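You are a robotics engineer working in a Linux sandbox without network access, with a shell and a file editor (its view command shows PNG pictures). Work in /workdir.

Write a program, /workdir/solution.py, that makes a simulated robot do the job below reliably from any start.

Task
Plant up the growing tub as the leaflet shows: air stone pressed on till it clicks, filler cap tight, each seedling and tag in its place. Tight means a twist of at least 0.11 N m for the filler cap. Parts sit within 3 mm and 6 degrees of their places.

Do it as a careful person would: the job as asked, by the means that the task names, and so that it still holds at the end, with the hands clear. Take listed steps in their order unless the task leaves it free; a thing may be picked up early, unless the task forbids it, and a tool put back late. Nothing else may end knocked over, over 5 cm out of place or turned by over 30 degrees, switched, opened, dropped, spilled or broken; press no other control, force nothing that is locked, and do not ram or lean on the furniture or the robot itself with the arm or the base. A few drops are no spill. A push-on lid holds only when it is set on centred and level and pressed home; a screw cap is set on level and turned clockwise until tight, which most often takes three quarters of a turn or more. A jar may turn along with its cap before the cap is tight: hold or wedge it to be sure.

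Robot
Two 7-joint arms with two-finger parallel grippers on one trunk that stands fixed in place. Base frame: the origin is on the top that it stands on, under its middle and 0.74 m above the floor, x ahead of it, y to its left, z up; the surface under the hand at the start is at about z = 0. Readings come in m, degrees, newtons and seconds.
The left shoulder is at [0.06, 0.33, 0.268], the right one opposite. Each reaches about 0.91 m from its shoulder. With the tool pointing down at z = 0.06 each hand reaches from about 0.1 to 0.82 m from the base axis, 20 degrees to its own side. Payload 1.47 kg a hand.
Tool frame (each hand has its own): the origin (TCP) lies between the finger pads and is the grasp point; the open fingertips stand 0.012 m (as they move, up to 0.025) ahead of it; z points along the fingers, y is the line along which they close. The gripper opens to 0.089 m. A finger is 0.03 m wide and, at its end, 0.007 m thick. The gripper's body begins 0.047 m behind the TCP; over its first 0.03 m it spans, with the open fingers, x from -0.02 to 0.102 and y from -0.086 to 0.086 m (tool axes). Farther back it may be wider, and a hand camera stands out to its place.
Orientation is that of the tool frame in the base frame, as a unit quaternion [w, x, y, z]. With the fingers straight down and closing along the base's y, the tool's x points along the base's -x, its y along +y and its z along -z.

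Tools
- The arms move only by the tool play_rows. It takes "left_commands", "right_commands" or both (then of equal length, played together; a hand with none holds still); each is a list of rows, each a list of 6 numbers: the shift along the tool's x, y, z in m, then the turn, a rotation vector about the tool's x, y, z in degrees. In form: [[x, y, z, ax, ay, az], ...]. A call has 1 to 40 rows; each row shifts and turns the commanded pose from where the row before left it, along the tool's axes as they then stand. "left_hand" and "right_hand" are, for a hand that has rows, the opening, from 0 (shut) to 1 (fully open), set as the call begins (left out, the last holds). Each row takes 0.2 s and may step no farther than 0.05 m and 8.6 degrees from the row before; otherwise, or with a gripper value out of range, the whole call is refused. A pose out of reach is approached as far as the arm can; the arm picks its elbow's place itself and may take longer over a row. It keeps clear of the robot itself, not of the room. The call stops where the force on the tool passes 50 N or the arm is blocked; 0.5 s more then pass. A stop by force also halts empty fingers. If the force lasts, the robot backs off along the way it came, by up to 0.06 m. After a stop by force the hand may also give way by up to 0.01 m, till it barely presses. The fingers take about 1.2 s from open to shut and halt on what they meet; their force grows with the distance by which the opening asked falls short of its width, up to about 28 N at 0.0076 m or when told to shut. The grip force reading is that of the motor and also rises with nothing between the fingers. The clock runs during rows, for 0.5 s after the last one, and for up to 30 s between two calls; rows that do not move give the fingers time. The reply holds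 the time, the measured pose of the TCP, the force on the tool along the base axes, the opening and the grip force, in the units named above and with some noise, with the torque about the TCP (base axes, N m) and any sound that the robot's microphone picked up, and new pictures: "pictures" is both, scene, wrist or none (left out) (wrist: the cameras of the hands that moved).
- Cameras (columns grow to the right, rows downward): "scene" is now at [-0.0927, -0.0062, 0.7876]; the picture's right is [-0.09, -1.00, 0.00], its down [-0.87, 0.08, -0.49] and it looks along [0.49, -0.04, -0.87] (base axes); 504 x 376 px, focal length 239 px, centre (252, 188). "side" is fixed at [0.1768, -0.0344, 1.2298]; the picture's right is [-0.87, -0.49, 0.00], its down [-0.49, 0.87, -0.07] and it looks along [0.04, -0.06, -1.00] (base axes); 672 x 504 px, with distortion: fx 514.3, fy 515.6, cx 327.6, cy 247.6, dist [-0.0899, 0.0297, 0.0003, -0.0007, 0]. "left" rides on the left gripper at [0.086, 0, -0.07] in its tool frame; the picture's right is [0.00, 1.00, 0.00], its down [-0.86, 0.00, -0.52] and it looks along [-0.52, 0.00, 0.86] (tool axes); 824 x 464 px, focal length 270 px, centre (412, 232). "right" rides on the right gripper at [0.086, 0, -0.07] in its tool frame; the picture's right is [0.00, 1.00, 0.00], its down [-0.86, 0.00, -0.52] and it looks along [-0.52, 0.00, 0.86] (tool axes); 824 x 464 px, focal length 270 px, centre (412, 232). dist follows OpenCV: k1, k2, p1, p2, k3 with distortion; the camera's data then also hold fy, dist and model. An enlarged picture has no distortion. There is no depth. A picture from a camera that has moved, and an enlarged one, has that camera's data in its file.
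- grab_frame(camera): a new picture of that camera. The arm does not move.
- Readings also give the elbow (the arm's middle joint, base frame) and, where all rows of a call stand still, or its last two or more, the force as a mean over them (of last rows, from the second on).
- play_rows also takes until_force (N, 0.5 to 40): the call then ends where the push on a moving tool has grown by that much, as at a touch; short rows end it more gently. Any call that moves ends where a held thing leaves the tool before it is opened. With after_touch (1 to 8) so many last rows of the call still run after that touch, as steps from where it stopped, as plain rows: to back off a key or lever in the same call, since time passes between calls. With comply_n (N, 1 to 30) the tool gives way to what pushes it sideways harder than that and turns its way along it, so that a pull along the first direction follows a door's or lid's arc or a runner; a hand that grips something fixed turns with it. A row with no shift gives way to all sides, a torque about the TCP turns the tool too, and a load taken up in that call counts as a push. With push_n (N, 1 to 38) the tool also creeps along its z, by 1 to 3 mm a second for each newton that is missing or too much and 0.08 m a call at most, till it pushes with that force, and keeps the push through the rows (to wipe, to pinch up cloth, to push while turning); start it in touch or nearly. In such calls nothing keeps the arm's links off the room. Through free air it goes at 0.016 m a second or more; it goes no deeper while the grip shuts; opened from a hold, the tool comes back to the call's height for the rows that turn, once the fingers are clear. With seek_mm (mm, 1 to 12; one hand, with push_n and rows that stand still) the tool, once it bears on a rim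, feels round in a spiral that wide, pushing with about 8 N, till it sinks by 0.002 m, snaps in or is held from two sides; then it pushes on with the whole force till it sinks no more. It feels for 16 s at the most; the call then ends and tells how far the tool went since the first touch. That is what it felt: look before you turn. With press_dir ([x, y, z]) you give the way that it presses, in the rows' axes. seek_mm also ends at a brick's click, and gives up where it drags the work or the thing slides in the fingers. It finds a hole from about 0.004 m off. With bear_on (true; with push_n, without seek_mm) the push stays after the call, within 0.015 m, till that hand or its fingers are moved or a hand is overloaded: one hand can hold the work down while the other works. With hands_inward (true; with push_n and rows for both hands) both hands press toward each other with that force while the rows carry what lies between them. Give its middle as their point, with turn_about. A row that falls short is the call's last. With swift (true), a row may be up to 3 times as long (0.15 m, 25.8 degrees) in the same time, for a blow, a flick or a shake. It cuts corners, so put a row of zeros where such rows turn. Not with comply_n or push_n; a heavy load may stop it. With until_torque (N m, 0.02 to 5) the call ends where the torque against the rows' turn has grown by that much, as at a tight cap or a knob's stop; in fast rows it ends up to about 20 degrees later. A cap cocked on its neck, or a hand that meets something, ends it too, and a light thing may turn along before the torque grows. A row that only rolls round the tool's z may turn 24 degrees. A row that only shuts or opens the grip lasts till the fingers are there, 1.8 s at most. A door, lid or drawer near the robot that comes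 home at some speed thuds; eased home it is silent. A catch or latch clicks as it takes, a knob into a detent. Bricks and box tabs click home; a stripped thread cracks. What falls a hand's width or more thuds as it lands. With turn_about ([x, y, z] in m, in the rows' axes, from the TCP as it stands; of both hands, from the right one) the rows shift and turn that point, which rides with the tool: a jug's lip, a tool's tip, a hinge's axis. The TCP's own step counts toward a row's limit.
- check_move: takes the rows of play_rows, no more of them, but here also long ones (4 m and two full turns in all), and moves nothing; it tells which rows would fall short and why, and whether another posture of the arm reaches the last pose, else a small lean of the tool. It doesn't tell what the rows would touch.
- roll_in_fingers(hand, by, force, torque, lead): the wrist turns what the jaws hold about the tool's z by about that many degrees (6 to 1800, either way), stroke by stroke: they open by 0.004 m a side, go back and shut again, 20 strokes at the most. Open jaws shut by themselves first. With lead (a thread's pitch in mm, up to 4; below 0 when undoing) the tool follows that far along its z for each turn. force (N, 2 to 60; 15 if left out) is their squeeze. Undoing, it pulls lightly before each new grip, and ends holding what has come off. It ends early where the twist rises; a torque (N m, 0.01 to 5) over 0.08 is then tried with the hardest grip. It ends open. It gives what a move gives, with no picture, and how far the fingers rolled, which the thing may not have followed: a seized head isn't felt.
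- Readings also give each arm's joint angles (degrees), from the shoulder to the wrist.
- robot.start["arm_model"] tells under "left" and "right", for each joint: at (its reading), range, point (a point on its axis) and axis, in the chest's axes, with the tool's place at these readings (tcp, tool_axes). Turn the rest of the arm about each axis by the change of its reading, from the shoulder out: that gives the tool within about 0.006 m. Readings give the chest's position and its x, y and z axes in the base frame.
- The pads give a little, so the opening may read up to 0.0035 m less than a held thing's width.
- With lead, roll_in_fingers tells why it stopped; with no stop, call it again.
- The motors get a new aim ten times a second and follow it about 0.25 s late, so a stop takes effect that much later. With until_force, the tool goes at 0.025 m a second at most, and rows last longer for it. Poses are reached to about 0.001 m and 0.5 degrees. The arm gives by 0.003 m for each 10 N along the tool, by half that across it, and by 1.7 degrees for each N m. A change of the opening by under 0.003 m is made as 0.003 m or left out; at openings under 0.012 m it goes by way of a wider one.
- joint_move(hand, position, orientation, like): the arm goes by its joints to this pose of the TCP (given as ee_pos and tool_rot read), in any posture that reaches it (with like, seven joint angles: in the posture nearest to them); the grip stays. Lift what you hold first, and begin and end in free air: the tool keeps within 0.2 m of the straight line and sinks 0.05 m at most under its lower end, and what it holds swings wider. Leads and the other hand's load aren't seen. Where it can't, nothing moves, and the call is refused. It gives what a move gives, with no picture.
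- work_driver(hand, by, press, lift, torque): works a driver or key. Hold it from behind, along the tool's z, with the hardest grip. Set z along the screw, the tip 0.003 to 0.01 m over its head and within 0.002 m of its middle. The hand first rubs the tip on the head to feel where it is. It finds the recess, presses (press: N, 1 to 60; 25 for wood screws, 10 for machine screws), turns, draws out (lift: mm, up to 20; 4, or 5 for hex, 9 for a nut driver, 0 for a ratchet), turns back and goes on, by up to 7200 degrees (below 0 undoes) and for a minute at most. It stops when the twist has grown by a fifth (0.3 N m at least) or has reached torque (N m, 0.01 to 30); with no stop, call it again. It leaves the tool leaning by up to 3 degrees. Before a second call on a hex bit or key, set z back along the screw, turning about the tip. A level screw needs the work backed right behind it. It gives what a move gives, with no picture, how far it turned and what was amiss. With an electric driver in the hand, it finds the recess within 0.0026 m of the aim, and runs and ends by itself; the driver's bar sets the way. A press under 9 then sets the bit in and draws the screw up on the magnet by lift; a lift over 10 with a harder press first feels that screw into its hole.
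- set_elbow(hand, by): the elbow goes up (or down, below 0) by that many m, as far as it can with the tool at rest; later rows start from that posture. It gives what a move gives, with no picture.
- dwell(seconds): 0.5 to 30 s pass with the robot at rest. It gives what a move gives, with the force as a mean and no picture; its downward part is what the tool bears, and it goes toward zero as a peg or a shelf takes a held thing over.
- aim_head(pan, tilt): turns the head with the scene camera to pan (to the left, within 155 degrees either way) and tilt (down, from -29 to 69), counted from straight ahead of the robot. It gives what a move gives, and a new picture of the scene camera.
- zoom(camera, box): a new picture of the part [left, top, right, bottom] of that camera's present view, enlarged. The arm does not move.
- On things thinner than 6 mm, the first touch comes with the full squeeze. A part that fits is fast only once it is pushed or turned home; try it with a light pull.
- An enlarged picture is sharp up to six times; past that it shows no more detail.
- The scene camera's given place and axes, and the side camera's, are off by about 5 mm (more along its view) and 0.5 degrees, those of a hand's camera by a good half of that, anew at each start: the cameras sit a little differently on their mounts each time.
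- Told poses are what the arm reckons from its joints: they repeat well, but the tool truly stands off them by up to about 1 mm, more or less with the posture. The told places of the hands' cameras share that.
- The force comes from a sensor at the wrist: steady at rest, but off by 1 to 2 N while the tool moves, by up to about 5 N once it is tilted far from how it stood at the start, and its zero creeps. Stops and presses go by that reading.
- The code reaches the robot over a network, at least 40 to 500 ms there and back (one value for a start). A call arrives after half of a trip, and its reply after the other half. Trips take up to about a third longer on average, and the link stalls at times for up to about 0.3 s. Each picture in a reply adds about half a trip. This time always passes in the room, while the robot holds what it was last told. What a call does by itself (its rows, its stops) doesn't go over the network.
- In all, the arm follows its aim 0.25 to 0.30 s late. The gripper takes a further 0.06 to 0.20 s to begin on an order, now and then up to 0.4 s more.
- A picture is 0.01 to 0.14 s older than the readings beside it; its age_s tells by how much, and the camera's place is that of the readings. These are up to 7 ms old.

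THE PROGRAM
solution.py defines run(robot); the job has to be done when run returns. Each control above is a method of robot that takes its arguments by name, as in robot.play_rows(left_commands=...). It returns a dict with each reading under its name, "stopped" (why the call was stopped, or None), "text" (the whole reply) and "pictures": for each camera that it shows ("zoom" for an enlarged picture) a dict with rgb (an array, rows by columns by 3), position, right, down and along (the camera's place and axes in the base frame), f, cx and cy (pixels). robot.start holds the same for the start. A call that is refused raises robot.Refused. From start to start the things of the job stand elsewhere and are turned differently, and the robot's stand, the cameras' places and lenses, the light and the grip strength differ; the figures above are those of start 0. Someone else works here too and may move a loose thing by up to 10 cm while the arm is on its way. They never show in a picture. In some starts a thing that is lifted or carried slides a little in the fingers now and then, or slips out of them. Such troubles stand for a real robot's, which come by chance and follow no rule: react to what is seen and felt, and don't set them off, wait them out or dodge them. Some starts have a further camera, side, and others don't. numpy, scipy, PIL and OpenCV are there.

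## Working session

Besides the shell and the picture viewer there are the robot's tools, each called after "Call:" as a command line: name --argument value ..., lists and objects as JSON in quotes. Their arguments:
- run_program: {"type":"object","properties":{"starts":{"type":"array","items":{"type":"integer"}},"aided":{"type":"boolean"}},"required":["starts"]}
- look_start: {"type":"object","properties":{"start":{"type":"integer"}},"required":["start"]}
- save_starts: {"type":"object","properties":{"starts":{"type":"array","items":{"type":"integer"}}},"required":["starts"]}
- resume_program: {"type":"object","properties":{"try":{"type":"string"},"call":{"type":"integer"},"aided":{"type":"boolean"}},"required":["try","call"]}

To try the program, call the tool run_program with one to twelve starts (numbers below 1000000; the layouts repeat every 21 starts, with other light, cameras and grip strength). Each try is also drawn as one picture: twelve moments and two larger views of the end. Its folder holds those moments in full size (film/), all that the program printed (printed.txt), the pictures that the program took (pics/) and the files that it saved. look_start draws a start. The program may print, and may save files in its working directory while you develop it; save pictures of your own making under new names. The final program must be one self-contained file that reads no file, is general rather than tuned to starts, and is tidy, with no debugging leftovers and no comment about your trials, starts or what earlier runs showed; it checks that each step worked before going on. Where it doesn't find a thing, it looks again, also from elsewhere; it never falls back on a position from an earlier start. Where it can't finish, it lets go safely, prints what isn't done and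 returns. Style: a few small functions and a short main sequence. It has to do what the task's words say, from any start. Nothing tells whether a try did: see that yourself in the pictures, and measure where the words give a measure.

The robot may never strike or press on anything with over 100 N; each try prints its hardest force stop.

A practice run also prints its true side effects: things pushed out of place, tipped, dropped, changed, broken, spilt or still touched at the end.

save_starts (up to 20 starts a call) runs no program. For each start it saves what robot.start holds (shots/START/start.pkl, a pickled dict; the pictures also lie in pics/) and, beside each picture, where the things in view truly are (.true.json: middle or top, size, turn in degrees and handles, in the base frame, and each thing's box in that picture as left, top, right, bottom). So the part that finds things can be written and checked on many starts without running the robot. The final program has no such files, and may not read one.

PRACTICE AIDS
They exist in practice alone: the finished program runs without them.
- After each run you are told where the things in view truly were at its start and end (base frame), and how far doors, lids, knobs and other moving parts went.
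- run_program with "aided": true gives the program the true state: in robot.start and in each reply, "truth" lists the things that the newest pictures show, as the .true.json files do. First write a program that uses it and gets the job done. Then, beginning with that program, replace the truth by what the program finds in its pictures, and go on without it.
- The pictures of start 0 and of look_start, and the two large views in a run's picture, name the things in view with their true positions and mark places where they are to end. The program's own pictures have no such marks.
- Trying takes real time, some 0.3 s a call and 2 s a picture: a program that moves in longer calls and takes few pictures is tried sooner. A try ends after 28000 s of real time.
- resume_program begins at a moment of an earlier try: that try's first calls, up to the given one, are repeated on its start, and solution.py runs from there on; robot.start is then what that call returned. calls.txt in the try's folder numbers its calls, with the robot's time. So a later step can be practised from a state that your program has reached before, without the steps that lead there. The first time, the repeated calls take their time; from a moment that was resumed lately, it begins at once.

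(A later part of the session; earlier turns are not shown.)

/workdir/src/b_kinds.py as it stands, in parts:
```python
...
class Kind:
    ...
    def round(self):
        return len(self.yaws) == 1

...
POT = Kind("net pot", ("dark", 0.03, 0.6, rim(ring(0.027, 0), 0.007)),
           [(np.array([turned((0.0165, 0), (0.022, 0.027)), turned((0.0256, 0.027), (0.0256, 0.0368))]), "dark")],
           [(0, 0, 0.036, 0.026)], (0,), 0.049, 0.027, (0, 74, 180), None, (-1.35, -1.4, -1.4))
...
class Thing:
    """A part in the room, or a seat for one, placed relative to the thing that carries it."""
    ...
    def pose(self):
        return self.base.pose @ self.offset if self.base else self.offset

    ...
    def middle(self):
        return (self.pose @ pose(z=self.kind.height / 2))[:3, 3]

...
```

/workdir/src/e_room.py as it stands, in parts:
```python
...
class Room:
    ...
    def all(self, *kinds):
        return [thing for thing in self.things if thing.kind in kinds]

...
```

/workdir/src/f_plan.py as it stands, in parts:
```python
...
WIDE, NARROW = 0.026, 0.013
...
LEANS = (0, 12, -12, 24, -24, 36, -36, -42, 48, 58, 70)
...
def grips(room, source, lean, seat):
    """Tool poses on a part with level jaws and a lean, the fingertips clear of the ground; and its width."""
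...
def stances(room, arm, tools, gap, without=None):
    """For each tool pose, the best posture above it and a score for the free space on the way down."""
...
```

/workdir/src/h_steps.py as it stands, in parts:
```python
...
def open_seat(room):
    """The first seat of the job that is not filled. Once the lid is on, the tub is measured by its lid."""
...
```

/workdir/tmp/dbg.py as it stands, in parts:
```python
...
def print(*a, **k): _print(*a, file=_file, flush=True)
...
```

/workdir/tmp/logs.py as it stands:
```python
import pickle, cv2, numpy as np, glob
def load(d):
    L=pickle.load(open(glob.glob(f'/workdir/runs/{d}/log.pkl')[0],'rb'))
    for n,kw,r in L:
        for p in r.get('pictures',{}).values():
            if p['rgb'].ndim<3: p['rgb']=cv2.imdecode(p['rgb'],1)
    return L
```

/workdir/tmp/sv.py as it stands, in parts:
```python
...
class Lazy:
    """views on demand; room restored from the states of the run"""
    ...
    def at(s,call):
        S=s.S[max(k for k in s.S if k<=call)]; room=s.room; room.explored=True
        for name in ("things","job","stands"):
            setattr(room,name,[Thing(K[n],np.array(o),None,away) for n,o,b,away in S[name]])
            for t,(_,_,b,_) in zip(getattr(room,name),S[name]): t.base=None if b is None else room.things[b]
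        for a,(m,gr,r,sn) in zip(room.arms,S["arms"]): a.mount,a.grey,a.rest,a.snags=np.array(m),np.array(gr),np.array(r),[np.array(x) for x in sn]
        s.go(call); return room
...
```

```bash
cd /workdir; for s in 88 89 92 98 93 97; do echo "=== $s"; grep -E "SETBACK|CARRY|SHOVE|identify|REFUSED|Error" runs/042_start$s/notes.txt | cut -c1-170 | awk 'NR>0' | grep -n "" | sed -n '1,200p' | awk -F: '{ $1=""; print }' | grep -vE "CARRY (air stone|lid|filler cap)" | head -75; done
```

```text
=== 88
 [159] CARRY net pot left 0.0 -> 0.0 lean 12.0 12.0 10.69 26.0
 SETBACK the net pot is not where it was
 [187] identify net pot d=[-57.1 -44.8 102.8] 3.3/0.0 0 0 
 [208] identify net pot d=[-61.6 -44.8  -0. ] 2.5/0.0 0.94 6 
 [208] CARRY net pot right 0.0 -> 0.0 lean 36.0 36.0 7.83 26.0
 [232] CARRY net pot left 0.0 -> 0.0 lean 0.0 0.0 14.36 26.0
 [256] CARRY net pot right 0.0 -> 0.0 lean 42.0 42.0 -8.75 26.0
    REFUSED joint_move it found no way there; nothing moved [34.578458801429974, -41.88741685558682, 29.39074860064387, 146.51485457201605, 12.873805326268805, 113.9519987
    REFUSED joint_move it found no way there; nothing moved [34.578458801429974, -41.88741685558682, 29.39074860064387, 146.51485457201605, 12.873805326268805, 113.9519987
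    REFUSED joint_move it found no way there; nothing moved [34.578458801429974, -41.88741685558682, 29.39074860064387, 146.51485457201605, 12.873805326268805, 113.9519987
    REFUSED joint_move it found no way there; nothing moved [34.578458801429974, -41.88741685558682, 29.39074860064387, 146.51485457201605, 12.873805326268805, 113.9519987
    REFUSED joint_move it found no way there; nothing moved [34.578458801429974, -41.88741685558682, 29.39074860064387, 146.51485457201605, 12.873805326268805, 113.9519987
    REFUSED joint_move it found no way there; nothing moved [34.578458801429974, -41.88741685558682, 29.39074860064387, 146.51485457201605, 12.873805326268805, 113.9519987
 SETBACK the right arm finds no way there
 [280] identify net pot d=[  3.5   1.8 102.8] -0.9/0.0 0 0 
 [303] identify net pot d=[ 98.7 267.3  17.2] 134.8/74.0 0.67 6 
 [325] identify net pot d=[193.9 445.3  63. ] -109.4/0.0 0.6 6 lid
 [349] identify net pot d=[151.5 319.7  63. ] -109.3/0.0 0.62 6 lid
 [371] identify net pot d=[274.8 418.5  63. ] -109.4/0.0 0.55 6 lid
 [371] identify net pot d=[-83.5 -73.2 102.8] -0.9/0.0 0 0 
 [372] identify net pot d=[ -79.6 -135.4  102.8] -0.9/0.0 0 0 
 SETBACK a net pot is not in sight
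 [372] CARRY net pot right 0.0 -> 0.0 lean 0.0 0.0 13.75 26.0
 [395] CARRY net pot right 0.0 -> 0.0 lean 0.0 0.0 10.89 26.0
 [436] identify net pot d=[  3.5  -1.2 102.8] -0.9/0.0 0 0 
 [457] identify net pot d=[ 365.3 -125.3   31.9] 98.6/74.0 0.28 6 
 [479] identify net pot d=[194.  445.5  63. ] -109.4/0.0 0.62 6 lid
 [502] identify net pot d=[ 69.1 244.4  45.9] -179.6/158.3 0.55 6 
 [502] identify net pot d=[-100.6 -129.4  102.8] -0.9/0.0 0 0 
 [502] identify net pot d=[-80.5 -70.2 102.8] -0.9/0.0 0 0 
 [524] identify net pot d=[193.9 445.2  63. ] -109.2/0.0 0.44 6 lid
 SETBACK a net pot is not in sight
 [543] identify net pot d=[  3.5   1.8 102.8] -0.9/0.0 0 0 
 [564] identify net pot d=[194.  445.6  63. ] -109.4/0.0 0.56 6 lid
 [586] identify net pot d=[355.  -80.   17.2] -12.4/74.0 0.2 6 
 [586] identify net pot d=[-80.5 -70.2 102.8] -0.9/0.0 0 0 
 [609] identify net pot d=[ 68.6 245.7  45.8] 175.6/158.5 0.52 6 
 [609] identify net pot d=[  35.7 -174.3  102.8] -0.9/0.0 0 0 
 [630] identify net pot d=[244.8 222.4  30.5] -46.8/90.0 0.48 6 
 SETBACK a net pot is not in sight
 [648] identify net pot d=[  3.5   1.8 102.8] -0.9/0.0 0 0 
 [669] identify net pot d=[193.9 445.6  63. ] -109.3/0.0 0.62 6 lid
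 [691] identify net pot d=[267.9 -52.2  46.2] 162.8/160.1 0.47 6 
 [713] identify net pot d=[ 77.8 252.5   0. ] -1.6/0.0 0.55 6 
 [713] identify net pot d=[-80.5 -70.2 102.8] -0.9/0.0 0 0 
 [735] identify net pot d=[ 86.1 250.   -0. ] -2.7/0.0 0.61 6 
 [735] identify net pot d=[ -89.5 -137.7  102.8] -0.9/0.0 0 0 
 SETBACK a net pot is not in sight
 [753] identify net pot d=[  3.5   1.8 102.8] -0.9/0.0 0 0 
 [774] identify net pot d=[194.2 445.6  63. ] -109.3/0.0 0.56 6 lid
 [796] identify net pot d=[377.3 -80.4  17.2] -106.7/74.0 0.19 6 
 [817] identify net pot d=[257.9 -55.7   0. ] -0.8/0.0 0.34 6 
 [817] identify net pot d=[-100.6 -129.4  102.8] -0.9/0.0 0 0 
 [817] identify net pot d=[-68.5 -58.2 102.8] -0.9/0.0 0 0 
 [840] identify net pot d=[ 68.5 245.2  46.9] 170.0/160.6 0.52 6 
 SETBACK a net pot is not in sight
 [858] identify net pot d=[  3.5   1.8 102.8] -0.9/0.0 0 0 
 [879] identify net pot d=[194.  445.6  63. ] -109.3/0.0 0.56 6 lid
 [901] identify net pot d=[267.4 -54.5   6. ] 10.8/14.3 0.39 6 
 [901] identify net pot d=[-68.5 -58.2 102.8] -0.9/0.0 0 0 
 [924] identify net pot d=[ 72.3 248.7  36.8] 174.8/180.0 0.43 6 
 [924] identify net pot d=[  38.7 -174.3  102.8] -0.9/0.0 0 0 
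 [945] identify net pot d=[249.1 268.   89. ] -1.0/0.0 0.22 6 
 SETBACK a net pot is not in sight
 [963] identify net pot d=[  0.5   1.8 102.8] -0.9/0.0 0 0 
 [984] identify net pot d=[194.  445.7  63. ] -109.3/0.0 0.63 6 lid
 [1007] identify net pot d=[134.3 232.4  36.8] 178.9/180.0 0.32 6 
 [1007] identify net pot d=[-80.5 -70.2 102.8] -0.9/0.0 0 0 
 [1007] identify net pot d=[ -89.5 -137.7  102.8] -0.9/0.0 0 0 
 [1007] identify net pot d=[  41.7 -168.3  102.8] -0.9/0.0 0 0 
 [1028] identify net pot d=[ 70.1 246.3   6.7] -22.0/12.7 0.56 6 
 SETBACK a net pot is not in sight
 [1046] identify net pot d=[  0.5   1.8 102.8] -0.9/0.0 0 0 
 [1067] identify net pot d=[194.  446.3  63. ] -109.5/0.0 0.54 6 lid
 [1067] identify net pot d=[-100.6 -129.4  102.8] -0.9/0.0 0 0 
=== 89
 [163] CARRY net pot right 0.0 -> 0.0 lean 24.0 24.0 6.99 26.0
 [187] CARRY net pot right 0.0 -> 0.0 lean 12.0 12.0 9.99 26.0
 [210] CARRY net pot right 0.0 -> 0.0 lean 0.0 0.0 13.92 26.0
 [233] CARRY net pot right 0.0 -> 0.0 lean 12.0 12.0 9.41 26.0
 [256] CARRY net pot right 0.0 -> 0.0 lean 0.0 0.0 11.18 26.0
 [279] CARRY purple seedling right 0.0 -> 0.0 lean 0.0 0.0 12.14 26.0
 [302] CARRY green seedling right 0.0 -> 0.0 lean 0.0 0.0 13.24 26.0
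 [325] CARRY purple seedling right 0.0 -> 0.0 lean 0.0 0.0 13.81 26.0
 [348] CARRY green seedling right 0.0 -> 0.0 lean 0.0 0.0 12.4 26.0
 [371] CARRY orange tag right 0.0 -> 0.0 lean 0.0 0.0 13.47 26.0
 [394] CARRY orange tag right 0.0 -> 0.0 lean 0.0 0.0 13.69 26.0
 [419] CARRY white tag right 0.0 -> 0.0 lean 0.0 0.0 13.51 26.0
 [444] CARRY white tag right 0.0 -> 0.0 lean 0.0 0.0 13.21 26.0
 SETBACK something slipped out of the right hand
 [498] identify white tag d=[  10.9    1.3 -158.5] -0.3/104.7 0.85 6 
 [513] identify white tag d=[-219.   241.3 -152.5] 89.0/25.5 0.84 4 
 [513] identify white tag d=[216.2 224.5 -79.6] -89.8/0.0 0 0 
 [535] identify white tag d=[  10.6    1.  -158.8] -0.4/104.4 0.87 6 
 [535] CARRY white tag right 104.41 -> 0.0 lean 24.0 80.41 5.3 26.0
 SETBACK the tag holder is not where it was
 [624] identify white tag d=[ 2.7 -0.7  8.6] -2.2/112.6 0.8 6 
 [645] identify white tag d=[ 168.7 -158.5  -14.5] 77.2/19.2 0.52 6 
 [667] identify white tag d=[-301.6  254.2    3.3] -76.2/19.0 0.84 6 
 [689] identify white tag d=[-320.   270.6  -12.9] -93.6/78.0 0.83 6 
 [710] identify white tag d=[-49.3 258.8  -3.4] -12.9/14.0 0.68 6 
 [731] identify white tag d=[-141.1  251.1  -19.7] 90.5/0.0 0.72 6 
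 [752] identify white tag d=[-144.   262.4  -15.5] 105.9/6.8 0.69 6 
 SETBACK no hand can take the white tag to its place
 [793] identify white tag d=[ 46.3 210.2 -21.9] -175.1/5.6 0.76 6 
 [815] identify white tag d=[-17.1  18.6 -23. ] 154.4/0.0 0.84 6 
 [838] identify white tag d=[147.5 195.   -4.5] 178.3/5.5 0.73 6 
 [860] identify white tag d=[268.9  11.  -23. ] -95.2/0.0 0.67 6 
 [860] identify white tag d=[-156.7  -67.7   74.5] -177.0/0.0 0 0 
 [860] identify white tag d=[-153.7  538.3   74.5] -177.0/0.0 0 0 
 [881] identify white tag d=[276.1  65.9 -21.3] -95.1/6.1 0.69 6 
 SETBACK no hand can take the white tag to its place
 [922] identify white tag d=[90.6 -0.4 10.4] -153.4/7.3 0.82 6 
 [944] identify white tag d=[154.7 182.6   1.1] 105.5/90.0 0.73 6 
 [965] identify white tag d=[ 27.6 -29.3  28.5] -141.9/33.8 0.88 6 
 [987] identify white tag d=[296.9 107.8   6.8] -64.4/78.0 0.91 6 
 [1009] identify white tag d=[-225.7   42.6    1.7] -23.7/74.5 0.86 6 
 [1031] identify white tag d=[ 91.9 184.2   0. ] 36.5/0.0 0.69 6 
 [1053] identify white tag d=[89.  -8.2  5.6] 26.8/2.1 0.69 6 
 SETBACK no hand can take the white tag to its place
 [1094] identify white tag d=[-0.  -6.9  0. ] 0.9/78.0 0.65 6 
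     identify(room, thing, places[ 7])
   File "solution.py", line 1113, in identify
     if len(LOG) > LIMIT  raise SystemError('call limit')
 SystemError  call limit
=== 92
 [185] CARRY net pot left 0.0 -> 0.0 lean 0.0 0.0 14.24 26.0
 [208] CARRY net pot right 0.0 -> 0.0 lean 24.0 24.0 10.82 26.0
 [232] CARRY net pot left 0.0 -> 0.0 lean 0.0 0.0 14.17 26.0
 [256] CARRY net pot right 0.0 -> 0.0 lean 0.0 0.0 13.14 26.0
 [280] CARRY net pot right 0.0 -> 0.0 lean 0.0 0.0 13.74 26.0
 [303] CARRY purple seedling right 0.0 -> 0.0 lean 12.0 12.0 10.22 26.0
 [326] CARRY green seedling right 0.0 -> 0.0 lean 36.0 36.0 9.92 26.0
 [349] CARRY green seedling left 0.0 -> 0.0 lean 0.0 0.0 14.33 26.0
 [373] CARRY purple seedling right 0.0 -> 0.0 lean 0.0 0.0 14.32 26.0
 [397] CARRY green seedling right 0.0 -> 0.0 lean 0.0 0.0 14.36 26.0
 SETBACK the lid is not where it was
 [467] identify green seedling d=[ 0.3 -0.5 -0.1] 1.6/0.0 1.04 6 
 [489] identify net pot d=[0. 0. 0.] 15.0/0.0 1.0 6 lid
 [489] CARRY green seedling right 0.0 -> 0.0 lean 0.0 0.0 14.38 26.0
 SETBACK the lid is not where it was
 [560] identify green seedling d=[-0.9  0.3  0.1] 3.9/0.0 1.04 6 
 [582] identify net pot d=[0. 0. 0.] -0.0/0.0 1.0 6 lid
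 [582] CARRY green seedling right 0.0 -> 0.0 lean 0.0 0.0 14.37 26.0
 SETBACK the lid is not where it was
 [653] identify green seedling d=[0.4 0.4 2.6] -4.0/0.0 1.03 6 
 [675] identify net pot d=[0. 0. 0.] 0.0/0.0 1.0 6 lid
 [675] CARRY green seedling right 0.0 -> 0.0 lean 0.0 0.0 14.38 26.0
 SETBACK something slipped out of the right hand
 [732] identify green seedling d=[ -19.3   -4.5 -126. ] -176.6/86.0 1.01 6 
 [754] identify net pot d=[0. 0. 0.] 0.0/0.0 1.0 6 lid
 [754] CARRY green seedling right 86.0 -> 0.0 lean 12.0 74.0 7.51 26.0
 [799] identify green seedling d=[0.4 2.  0. ] -75.5/0.0 1.04 6 
 [799] CARRY green seedling right 0.0 -> 0.0 lean 0.0 0.0 14.38 26.0
 [822] CARRY orange tag right 0.0 -> 0.0 lean 0.0 0.0 13.45 26.0
 [847] CARRY orange tag right 0.0 -> 0.0 lean 0.0 0.0 13.56 26.0
 [872] CARRY white tag right 0.0 -> 0.0 lean 0.0 0.0 12.32 26.0
 [895] CARRY white tag right 0.0 -> 0.0 lean 0.0 0.0 13.45 26.0
 SETBACK something slipped out of the right hand
 [950] identify white tag d=[   5.6  -62.3 -147.4] -65.8/82.0 0.66 6 
 [973] identify white tag d=[-382.7  340.4 -167.5] 8.3/0.0 0.67 6 
 [996] identify white tag d=[-375.3  318.9 -167.5] 78.1/0.0 0.7 6 
 [1017] identify white tag d=[-121.3  400.7 -171.5] -15.5/6.4 0.88 6 
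 [1017] SHOVE white tag right [0.075  0.1299 0.    ] -1000
 [1046] identify white tag d=[-34.  -60.8   5.1] -104.2/90.0 0.64 6 
 SETBACK the white tag is not where it was pushed
 [1088] identify white tag d=[-34.9 -63.6   5.1] -103.3/90.0 0.71 6 
     identify(room, thing, places[ 7])
   File "solution.py", line 1113, in identify
     if len(LOG) > LIMIT  raise SystemError('call limit')
 SystemError  call limit
=== 98
 [185] CARRY net pot right 0.0 -> 0.0 lean 0.0 0.0 14.32 26.0
 [208] CARRY net pot right 0.0 -> 0.0 lean 0.0 0.0 14.35 26.0
 [231] CARRY net pot right 0.0 -> 0.0 lean 0.0 0.0 12.45 26.0
 [254] CARRY net pot right 0.0 -> 0.0 lean 0.0 0.0 14.05 26.0
 [277] CARRY purple seedling right 0.0 -> 0.0 lean 42.0 42.0 3.73 26.0
 SETBACK something is in the way of the right hand
 [329] identify purple seedling d=[ 0.1 -0.6  0. ] 5.9/0.0 0.98 6 
 [350] identify net pot d=[0. 0. 0.] -120.0/0.0 1.0 6 lid
 [350] CARRY purple seedling right 0.0 -> 0.0 lean 24.0 24.0 1.7 26.0
 [394] identify purple seedling d=[ 1.1 -0.8  0. ] -135.5/0.0 1.05 6 
 [394] CARRY purple seedling right 0.0 -> 0.0 lean 0.0 0.0 14.36 26.0
 [417] CARRY green seedling right 0.0 -> 0.0 lean 12.0 12.0 10.26 26.0
 [440] CARRY purple seedling right 0.0 -> 0.0 lean 0.0 0.0 14.36 26.0
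 SETBACK something slipped out of the right hand
 [495] identify purple seedling d=[ -24.7   -5.7 -179.2] 20.4/86.0 1.0 6 
 [516] identify net pot d=[0. 0. 0.] 150.0/0.0 1.0 6 lid
 [516] CARRY purple seedling right 86.0 -> 86.0 lean 12.0 12.0 6.22 26.0
 SETBACK something slipped out of the right hand
 [576] identify purple seedling d=[ -10.5 -182.  -179.4] 1.6/86.0 0.55 6 
 [597] identify purple seedling d=[  -1.2 -134.  -179.4] 0.2/86.0 1.02 6 
 [618] identify net pot d=[0. 0. 0.] -0.0/0.0 1.0 6 lid
 [618] CARRY purple seedling right 86.0 -> 0.0 lean 12.0 74.0 9.29 26.0
 SETBACK something slipped out of the right hand
 [673] identify purple seedling d=[  28.2   -8.3 -120.3] 24.4/0.0 0 6 
 [694] identify purple seedling d=[ -26.8  326.5 -204.8] 2.7/86.0 0.65 6 
 [715] identify purple seedling d=[-140.1   26.1 -203.1] 26.8/60.1 0.52 6 
 [736] identify purple seedling d=[ 113.4  320.9 -204.8] 5.5/86.0 0.48 6 
 [757] identify purple seedling d=[ -65.3  209.7 -204.8] 0.7/86.0 0.98 6 
 [778] identify net pot d=[0. 0. 0.] -0.0/0.0 1.0 6 lid
 SETBACK no hand can take the purple seedling to its place
 [819] identify purple seedling d=[0.2 0.1 0. ] 0.0/86.0 0.99 6 
 [840] identify net pot d=[0. 0. 0.] -0.0/0.0 1.0 6 lid
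 SETBACK no hand can take the purple seedling to its place
 [881] identify purple seedling d=[-0.1  0.1  0. ] 0.0/86.0 1.0 6 
 [902] identify net pot d=[0. 0. 0.] 0.0/0.0 1.0 6 lid
 SETBACK no hand can take the purple seedling to its place
 [943] identify purple seedling d=[-0.1 -0.3  0. ] -0.0/86.0 0.95 6 
 [964] identify purple seedling d=[63.3 30.1 89. ] -3.9/86.0 0.49 6 
 [985] identify purple seedling d=[161.5 175.4   0. ] -2.4/86.0 0.52 6 
 [1006] identify purple seedling d=[ -63.3 -186.6   -1.9] -45.8/44.0 0.57 6 
 [1006] identify purple seedling d=[-240.   -13.6   84.4] -100.7/0.0 0 0 
 [1020] identify purple seedling d=[ -29.4 -500.2    0. ] -3.9/86.0 0.59 4 
 [1035] identify purple seedling d=[-369.1  712.6    0. ] -1.6/86.0 0.56 4 
 [1058] identify net pot d=[0. 0. 0.] -0.0/0.0 1.0 6 lid
 SETBACK no hand can take the purple seedling to its place
 [1099] identify purple seedling d=[0.1 0.3 0. ] 0.0/86.0 1.0 6 
     identify(room, thing, places[ 7])
   File "solution.py", line 1113, in identify
     if len(LOG) > LIMIT  raise SystemError('call limit')
 SystemError  call limit
=== 93
 [185] CARRY net pot right 0.0 -> 0.0 lean 24.0 24.0 6.76 26.0
 [209] CARRY net pot right 0.0 -> 0.0 lean 12.0 12.0 9.76 26.0
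 [232] CARRY net pot right 0.0 -> 0.0 lean 36.0 36.0 6.75 26.0
 [255] CARRY net pot right 0.0 -> 0.0 lean 12.0 12.0 9.75 26.0
 [278] CARRY net pot right 0.0 -> 0.0 lean 0.0 0.0 13.73 26.0
 [301] CARRY net pot right 0.0 -> 0.0 lean 12.0 12.0 10.37 26.0
 [324] CARRY purple seedling right 0.0 -> 0.0 lean 0.0 0.0 14.34 26.0
 [347] CARRY green seedling right 0.0 -> 0.0 lean 0.0 0.0 14.34 26.0
 [372] CARRY purple seedling right 0.0 -> 0.0 lean 0.0 0.0 14.36 26.0
 [395] CARRY green seedling right 0.0 -> 0.0 lean 0.0 0.0 14.32 26.0
 [418] CARRY orange tag right 0.0 -> 0.0 lean 0.0 0.0 13.6 26.0
 SETBACK the orange tag does not go into its place
 [544] identify orange tag d=[-0.8 -0.5 -8.2] -0.8/0.0 0.8 6 tag holder
 [544] CARRY orange tag right 0.0 -> 0.0 lean 0.0 0.0 13.56 26.0
 [569] CARRY orange tag right 0.0 -> 0.0 lean 0.0 0.0 13.75 26.0
 [594] CARRY white tag right 0.0 -> 0.0 lean 0.0 0.0 13.66 26.0
 [617] CARRY white tag right 0.0 -> 0.0 lean 0.0 0.0 13.71 26.0
=== 97
 [160] CARRY net pot left 0.0 -> 0.0 lean 0.0 0.0 14.02 26.0
 [184] CARRY net pot right 0.0 -> 0.0 lean 0.0 0.0 9.46 26.0
 [208] CARRY net pot right 0.0 -> 0.0 lean 24.0 24.0 6.42 26.0
 [231] CARRY net pot right 0.0 -> 0.0 lean 12.0 12.0 9.42 26.0
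 [254] CARRY net pot right 0.0 -> 0.0 lean 0.0 0.0 13.76 26.0
 [277] CARRY purple seedling right 0.0 -> 0.0 lean 0.0 0.0 12.12 26.0
 SETBACK something slipped out of the right hand
 [332] identify purple seedling d=[ -14.   -55.8 -200.6] -13.4/0.0 1.02 6 
 [353] identify net pot d=[0. 0. 0.] -105.0/0.0 1.0 6 lid
 [353] CARRY purple seedling left 0.0 -> 0.0 lean 0.0 0.0 13.33 26.0
 [377] CARRY green seedling right 0.0 -> 0.0 lean 0.0 0.0 14.35 26.0
 [401] CARRY purple seedling right 0.0 -> 0.0 lean 12.0 12.0 9.67 26.0
 [424] CARRY green seedling right 0.0 -> 0.0 lean 12.0 12.0 8.96 26.0
 [474] CARRY orange tag right 0.0 -> 0.0 lean 0.0 0.0 13.3 26.0
 [497] CARRY orange tag right 0.0 -> 0.0 lean 0.0 0.0 13.5 26.0
 [522] CARRY white tag right 0.0 -> 0.0 lean 0.0 0.0 13.38 26.0
 [546] CARRY white tag right 0.0 -> 0.0 lean 0.0 0.0 13.46 26.0
```

View /workdir/runs/042_start88/film.png

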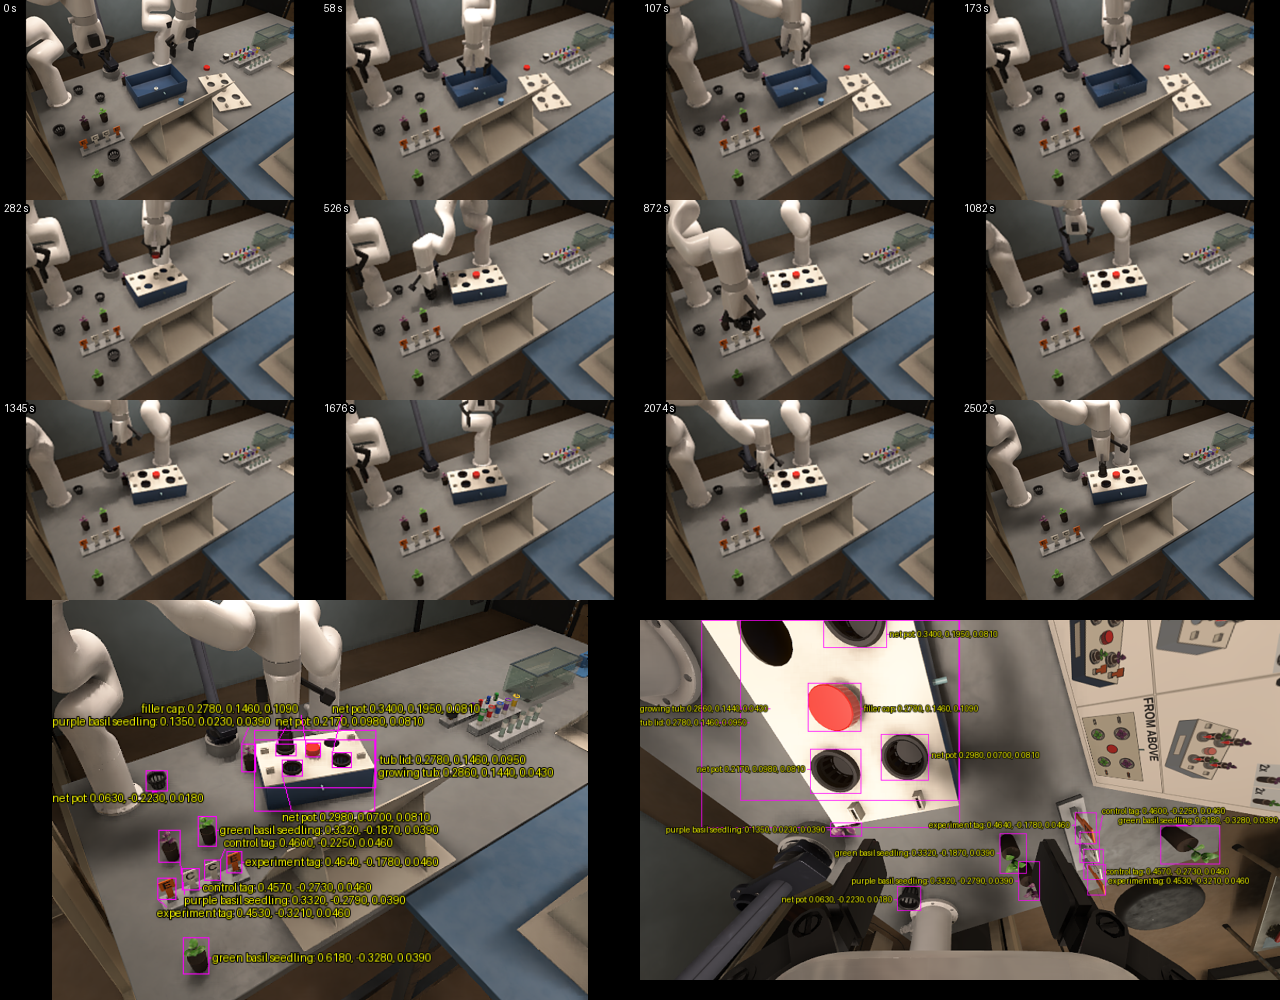

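```bash
cd /workdir; cat tmp/sv.py tmp/s4.py | head -90; sed -n '/\[256\] CARRY/,/\[280\]/p' runs/042_start88/notes.txt | cut -c1-220; sed -n '250,275p' runs/042_start88/calls.txt | cut -c1-200
```

```text
import sys,types,glob,warnings,time; sys.path.insert(0,'/workdir/tmp')
from logs import *; from truths import truth; from PIL import Image
warnings.simplefilter('ignore')
for f in sorted(glob.glob('/workdir/src/*.py')): exec(compile(open(f).read(),f,'exec'))
def replay(d,upto=None):
    """room and all views of a run"""
    L=load(d); st=L[0][2]; room=Room(types.SimpleNamespace(start=st)); rd=room.arms[0].readings; V=[]
    for i,(n,kw,r) in enumerate(L[:upto]):
        rd.update(r)
        for a in room.arms:
            if a.side in r.get('pictures',{}): V.append(room.view(a,r['pictures'][a.side])); V[-1].i=i; V[-1].truth=r.get('truth',[]); V[-1].gap=a.read('finger_gap')
    return room,V,L
def survey(s):
    room,V,L=replay(sorted(glob.glob(f'/workdir/runs/01[12]_start{s}'))[-1].split('/')[-1])
    for a in room.arms:
        c=np.concatenate([v.colours(grid((.25,a.foot[1,3]*.3),.2,.33,0,.01)).reshape(-1,3) for v in V if v.arm is a]); a.grey=np.nanmedian(c,0)
    tr={}
    for n,kw,r in L:
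        for t in r.get('truth',[]): tr[(t['name'],tuple(np.round(t['centre'],2)))]=t
    return room,V,list(tr.values())
END=[-.55,-.85,-.55,-.85,-.45,-.65,-.45,-.85,-.65,-.75,-.55,-.85,-.85,-.55,-.75,-.55,-.55,-.45,-.45,-.85,-.45]
NAMES={'tub':'growing tub','lid':'tub lid','green seedling':'green basil seedling','purple seedling':'purple basil seedling','orange tag':'experiment tag','white tag':'control tag'}
def picture(v,items=(),dim=True):
    im=(np.exp(v.layers[...,:3])-8).clip(0,255).astype(np.uint8)
    if dim: im[v.layers[...,3]<9]=im[v.layers[...,3]<9]*.75+20
    im=np.ascontiguousarray(im)
    for outl,T in items:
        for body,name in outl:
            P,_=silhouette(moved(T,body),v.camera()[:3,3],90); uv=v.project(P)
            for q in uv[np.abs(uv).max(1)<3000]: cv2.rectangle(im,(int(round(q[0])),int(round(q[1]))),(int(round(q[0])),int(round(q[1]))),(0,255,0),-1)
    return im
def sheet(ims,cols=4,sc=1,fn='/workdir/tmp/m.png'):
    ims=[cv2.resize(im,None,fx=sc,fy=sc,interpolation=cv2.INTER_AREA if sc<1 else cv2.INTER_NEAREST) for im in ims]
    while len(ims)%cols: ims.append(ims[0]*0)
    Image.fromarray(np.vstack([np.hstack(ims[i:i+cols]) for i in range(0,len(ims),cols)])).save(fn)
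K={k.name:k for k in (TUB,LID,LEAFLET,HOLDER,CAP,STONE,GREEN,PURPLE,POT,ORANGE,WHITE)}
def NOTE(*a): pass
def full(d):
    """replay with mounts and notes"""
    import re,os
    room,V,L=replay(d); N=pickle.load(open(f'/workdir/runs/{d}/notes.pkl','rb'))
    f=f'/workdir/runs/{d}/notes.txt'; f=f if os.path.exists(f) else f'/workdir/runs/{d}/printed.txt'
    ms=[np.array(re.findall(r'\[([^\[]*)\]\s*$',l)[0].split(),float) for l in open(f) if ' calibrate ' in l]
    for a,m in zip(room.arms,ms): a.mount=m
    return room,{v.i:v for v in V},L,N
def crop(v,T,items=(),h=80):
    c=v.project(T[None,:3,3])[0].astype(int); im=np.pad(picture(v,items),((300,300),(300,300),(0,0)))
    return im[c[1]+300-h:c[1]+300+h,c[0]+300-h:c[0]+300+h]
def greys(room,V):
    for a in room.arms:
        own=[v for v in V.values() if v.arm is a][1:6]; a.grey=np.nanmedian([v.colours(grid((.25,.3*a.foot[1,3]),.2,.33,0,.01)) for v in own],axis=(0,1,2))
def true_of(v,name,T):
    X=[t for t in v.truth if t['name']==NAMES.get(name,name)]
    return min(X,key=lambda t:norm(T[:2,3]-t['centre'][:2])) if X else None
class Lazy:
    """views on demand; room restored from the states of the run"""
    def __init__(s,d):
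        import os
        s.L=L=pickle.load(open(f'/workdir/runs/{d}/log.pkl','rb')); s.d=d
        s.N=pickle.load(open(f'/workdir/runs/{d}/notes.pkl','rb'))
        f=f'/workdir/runs/{d}/states.pkl'; s.S=pickle.load(open(f,'rb')) if os.path.exists(f) else {}
        s.room=Room(types.SimpleNamespace(start=L[0][2])); s.rd=s.room.arms[0].readings
        s.ix={side:[i for i,(n,kw,r) in enumerate(L) if i and side in r.get('pictures',{})] for side in ('left','right')}
        if s.S: s.at(min(s.S))
    def at(s,call):
        S=s.S[max(k for k in s.S if k<=call)]; room=s.room; room.explored=True
        for name in ("things","job","stands"):
            setattr(room,name,[Thing(K[n],np.array(o),None,away) for n,o,b,away in S[name]])
            for t,(_,_,b,_) in zip(getattr(room,name),S[name]): t.base=None if b is None else room.things[b]
        for a,(m,gr,r,sn) in zip(room.arms,S["arms"]): a.mount,a.grey,a.rest,a.snags=np.array(m),np.array(gr),np.array(r),[np.array(x) for x in sn]
        s.go(call); return room
    def go(s,i):
        for k in range(max(0,i-3),i+1): s.rd.update({a:b for a,b in s.L[k][2].items() if a!='pictures'})
    def __call__(s,i):
        s.go(i); r=s.L[i][2]
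        side=[k for k in r['pictures'] if k in('left','right')][0]; p=dict(r['pictures'][side])
        if p['rgb'].ndim<3: p['rgb']=cv2.imdecode(p['rgb'],1)
        v=s.room.view(s.room.arms[side=='right'],p); v.i=i; v.truth=r.get('truth',[]); return v
    def views(s,a,b): return [s(i) for i in sorted(s.ix['left']+s.ix['right']) if a<=i<=b]
import sys; sys.path.insert(0,'/workdir/tmp')
from sv import *
np.set_printoptions(linewidth=200,suppress=True,precision=3)
def parts(room,arm,Q,gap,load=()):
    centres, radii, links = arm.spheres(Q, gap, load); other=room.other(arm)
    theirs, tr, _ = other.spheres(other.rest[None], FULL_GAP)
    columns = [block(arm.foot, 0, 0, 0.34, 0.06), block(other.foot, 0, 0, 0.25, 0.052)]
    upper, wrist, lowest = slice(7), slice(links - 4, None), centres[..., 2] - radii
    o={f'fix{k}':clearance(centres,radii,[b]).min() for k,b in enumerate(room.fixtures)}
    for t in room.things:
        if t.blocks(): o[t.kind.name]=min(o.get(t.kind.name,9),clearance(centres,radii,t.blocks()).min())
[256] CARRY net pot right 0.0 -> 0.0 lean 42.0 42.0 -8.75 26.0
   REFUSED joint_move it found no way there; nothing moved [34.578458801429974, -41.88741685558682, 29.39074860064387, 146.51485457201605, 12.873805326268805, 113.95199879010354, -10.308317160075658]
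   REFUSED joint_move it found no way there; nothing moved [34.578458801429974, -41.88741685558682, 29.39074860064387, 146.51485457201605, 12.873805326268805, 113.95199879010354, -10.308317160075658]
   REFUSED joint_move it found no way there; nothing moved [34.578458801429974, -41.88741685558682, 29.39074860064387, 146.51485457201605, 12.873805326268805, 113.95199879010354, -10.308317160075658]
   REFUSED joint_move it found no way there; nothing moved [34.578458801429974, -41.88741685558682, 29.39074860064387, 146.51485457201605, 12.873805326268805, 113.95199879010354, -10.308317160075658]
   REFUSED joint_move it found no way there; nothing moved [34.578458801429974, -41.88741685558682, 29.39074860064387, 146.51485457201605, 12.873805326268805, 113.95199879010354, -10.308317160075658]
   REFUSED joint_move it found no way there; nothing moved [34.578458801429974, -41.88741685558682, 29.39074860064387, 146.51485457201605, 12.873805326268805, 113.95199879010354, -10.308317160075658]
SETBACK the right arm finds no way there
[280] identify net pot d=[  3.5   1.8 102.8] -0.9/0.0 0 0 
250 536.8 s grab_frame
251 538.1 s play_rows
252 545.5 s play_rows
253 546.8 s play_rows
254 548.6 s play_rows
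255 550.4 s play_rows
256 550.5 s grab_frame
257 565.6 s joint_move
258 567.2 s joint_move
259 568.7 s joint_move
260 570.2 s joint_move
261 571.8 s joint_move
262 573.3 s joint_move
263 575.1 s joint_move
264 575.2 s grab_frame
265 577.3 s joint_move
266 577.3 s grab_frame
267 578.7 s joint_move
268 578.8 s grab_frame
269 580.3 s joint_move
270 580.4 s grab_frame
271 583.6 s joint_move
272 583.7 s grab_frame
273 585.9 s joint_move
274 585.9 s grab_frame
275 587.3 s joint_move
```

```bash
cd /workdir; ls runs | grep -E "start(4|25|46|67)$"; for d in $(ls runs | grep -E "start(25|46|67)$" | tail -4); do echo == $d; grep -hE "CARRY net|REFUSED|SETBACK" runs/$d/notes.txt | cut -c1-120; done; echo == 90;  grep -hE "CARRY net|REFUSED|SETBACK" runs/042_start90/notes.txt | cut -c1-120; sed -n 90,120p tmp/s4.py; cat tmp/s4.py | tail -8
cat > tmp/v.py <<'E'
import sys; sys.path.insert(0,'/workdir/tmp')
from s4 import *
Z=Lazy('042_start88'); room=Z.at(256); seat=open_seat(room)
for t in room.all(POT): print(t.middle, t.base and t.base.kind.name)
th=min(room.all(POT),key=lambda t:t.middle[0])
print([a.foot[:2,3] for a in room.arms])
for arm in room.arms:
  for lean in LEANS:
    for play in (WIDE,NARROW):
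        holds,w=grips(room,th,lean,Thing(POT,pose(.3,-.1)))
        if not len(holds): continue
        Q,s=stances(room,arm,th.pose@holds,w+play,th); i=s.argmax()
        if s[i]>-.1: print(arm.side,lean,play,round(s[i]*1e3,1),Q[i].round(0),(th.pose@holds[i])[:3,2].round(2))
E
python3 tmp/v.py
```

```text
011_start4
016_start4
018_start4
021_start25
023_start46
027_start67
== 021_start25
[136] CARRY net pot left 0.0 14.31
[157] CARRY net pot right -42.0 6.16
   REFUSED joint_move it found no way there; nothing moved [33.24523152360982, -41.608997137986954, 22.231818302413682, 
SETBACK the right arm refused a move: it found no way there; nothing moved
[176] CARRY net pot right -42.0 6.16
SETBACK the net pot is not where it was
[202] CARRY net pot right -42.0 6.16
SETBACK something is in the way above the net pot
[227] CARRY net pot right -42.0 6.16
SETBACK the net pot is not where it was
[253] CARRY net pot right -42.0 6.16
SETBACK something is in the way above the net pot
== 023_start46
[137] CARRY net pot left 0.0 -> 0.0 lean 12.0 12.0 11.03
[160] CARRY net pot right 0.0 -> 0.0 lean 42.0 42.0 0.91
[184] CARRY net pot left 0.0 -> 0.0 lean 12.0 12.0 10.63
[208] CARRY net pot right 0.0 -> 0.0 lean 0.0 0.0 13.93
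[232] CARRY net pot right 0.0 -> 0.0 lean 12.0 12.0 10.82
== 027_start67
SETBACK the air stone is not where it was
SETBACK the air stone is not in the fingers
SETBACK no arm can take the air stone to its place
SETBACK no arm can take the air stone to its place
SETBACK the filler cap is not in the fingers
SETBACK the filler cap is not in the fingers
SETBACK the filler cap is not in the fingers
SETBACK the filler cap is not in the fingers
[694] CARRY net pot left 0.0 -> 0.0 lean 12.0 12.0 10.85 26.0
[717] CARRY net pot right 0.0 -> 0.0 lean 42.0 42.0 -2.23 26.0
   REFUSED joint_move it found no way there; nothing moved [34.48630289301581, -41.574799629886584, 31.7388111231955, 14
   REFUSED joint_move it found no way there; nothing moved [34.48630289301581, -41.574799629886584, 31.7388111231955, 14
   REFUSED joint_move it found no way there; nothing moved [34.48630289301581, -41.574799629886584, 31.7388111231955, 14
   REFUSED joint_move it found no way there; nothing moved [34.48630289301581, -41.574799629886584, 31.7388111231955, 14
SETBACK the right arm finds no way there
SETBACK a net pot is not in sight
SETBACK a net pot is not in sight
SETBACK a net pot is not in sight
SETBACK a net pot is not in sight
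[1230] CARRY net pot right 0.0 -> 0.0 lean 0.0 0.0 13.61 26.0
SETBACK the net pot is not in the fingers
[1286] CARRY net pot right 0.0 -> 0.0 lean 12.0 12.0 10.75 26.0
SETBACK the net pot is not in the fingers
== 90
[201] CARRY net pot right 0.0 -> 0.0 lean 12.0 12.0 9.37 26.0
[225] CARRY net pot right 0.0 -> 0.0 lean 0.0 0.0 14.1 26.0
[248] CARRY net pot right 0.0 -> 0.0 lean 0.0 0.0 14.11 26.0
[271] CARRY net pot right 0.0 -> 0.0 lean 36.0 36.0 -12.75 26.0
[294] CARRY net pot right 0.0 -> 0.0 lean 0.0 0.0 14.02 26.0
    Z=Lazy('027_start94')
    for i in (351,372,695,697):
        room=Z.at(i-1); a=room.arms[1]; q0=a.read('joint angles'); q1=np.array(Z.L[i][1]['like'])
        print(i,q0,q1.round(),parts(room,a,np.linspace(q0,q1,50),.089),parts(room,a,q1[None],.089),'stop',parts(room,a,np.array(Z.L[i][2]['right_joint angles'])[None],.089))
    for d,i in (('027_start68',1228),('027_start63',1370)):
        Z=Lazy(d); room=Z.at(i)
        print(d,room.end,sorted(Z.S)[-22:])
        for a in room.arms: print(a.read('joint angles'),a.read('ee_pos'),a.rest.round(),parts(room,a,a.read('joint angles')[None],.089),parts(room,a,a.rest[None],.089))
[ 0.549 -0.237  0.018] None
[ 0.065 -0.224  0.018] None
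[ 0.294 -0.387  0.018] None
[0.298 0.068 0.081] lid
[array([0.06, 0.33]), array([ 0.06, -0.33])]
right -42 0.026 -4.6 [ 35. -42.  29. 147.  13. 114. -10.] [-0.33 -0.58 -0.74]
right -42 0.013 -9.0 [ 35. -42.  29. 147.  13. 114. -10.] [-0.33 -0.58 -0.74]
```

```bash
cd /workdir; cat > tmp/v.py <<'E'
import sys; sys.path.insert(0,'/workdir/tmp')
import sv
from s4 import *
Z=Lazy('042_start88'); room=Z.at(256); room.things=[]
def best(th,arm):
    b=(-1,0)
    for lean in LEANS:
        holds,w=grips(room,th,lean,Thing(POT,pose(.3,-.1)))
        if not len(holds): continue
        Q,s=stances(room,arm,th.pose@holds,w+WIDE,th); b=max(b,(s.max(),lean))
    return b
for H in (0.25,0.14):
    sv.HOVER=H; print('H',H)
    for p in [(0.063,-0.223),(0.052,-0.198),(0.195,-0.279),(0.16,-0.33),(0.13,-0.26),(0.13,-0.4),(0.06,-0.44),(0.05,-0.15),(0.0,-0.23)]:
        th=Thing(POT,pose(*p)); print(p,[(round(s*1e3,1),l) for s,l in (best(th,a) for a in room.arms)],flush=True)
E
time python3 tmp/v.py; sed -n 10,16p tmp/s4.py
```

```text
H 0.25
(0.063, -0.223) [(-1000.0, 0), (np.float64(-6.3), -42)]
(0.052, -0.198) [(-1000.0, 0), (np.float64(4.2), -42)]
(0.195, -0.279) [(np.float64(-17.9), -24), (np.float64(11.0), -36)]
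(0.16, -0.33) [(-1000.0, 0), (np.float64(12.0), -36)]
(0.13, -0.26) [(-1000.0, 0), (np.float64(6.6), -42)]
(0.13, -0.4) [(-1000.0, 0), (-1000.0, 0)]
(0.06, -0.44) [(-1000.0, 0), (-1000.0, 0)]
(0.05, -0.15) [(-1000.0, 0), (np.float64(7.9), -36)]
(0.0, -0.23) [(-1000.0, 0), (np.float64(-2.6), -42)]
H 0.14
(0.063, -0.223) [(-1000.0, 0), (np.float64(6.6), -42)]
(0.052, -0.198) [(-1000.0, 0), (np.float64(8.6), -36)]
(0.195, -0.279) [(np.float64(11.5), -24), (np.float64(12.0), -36)]
(0.16, -0.33) [(np.float64(8.3), -36), (np.float64(12.0), -36)]
(0.13, -0.26) [(-1000.0, 0), (np.float64(10.9), -36)]
(0.13, -0.4) [(-1000.0, 0), (-1000.0, 0)]
(0.06, -0.44) [(-1000.0, 0), (-1000.0, 0)]
(0.05, -0.15) [(np.float64(3.3), -42), (np.float64(9.8), -36)]
(0.0, -0.23) [(-1000.0, 0), (np.float64(4.4), -36)]
    for t in room.things:
        if t.blocks(): o[t.kind.name]=min(o.get(t.kind.name,9),clearance(centres,radii,t.blocks()).min())
    o.update(other=(spacing(centres, radii, theirs, tr) - 0.06).min(),self=spacing(centres[:, wrist], radii[wrist], centres[:, upper], radii[upper]).min(),col=clearance(centres[:, links:], radii[links:].clip(0.025), columns).min())
    return {k:round(float(v)*1000) for k,v in sorted(o.items(),key=lambda e:e[1])[:3]}
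if __name__=='__main__':
    Z=Lazy('027_start94')
    for i in (351,372,695,697):
real	0m33.497s
user	0m33.520s
sys	0m0.156s
```

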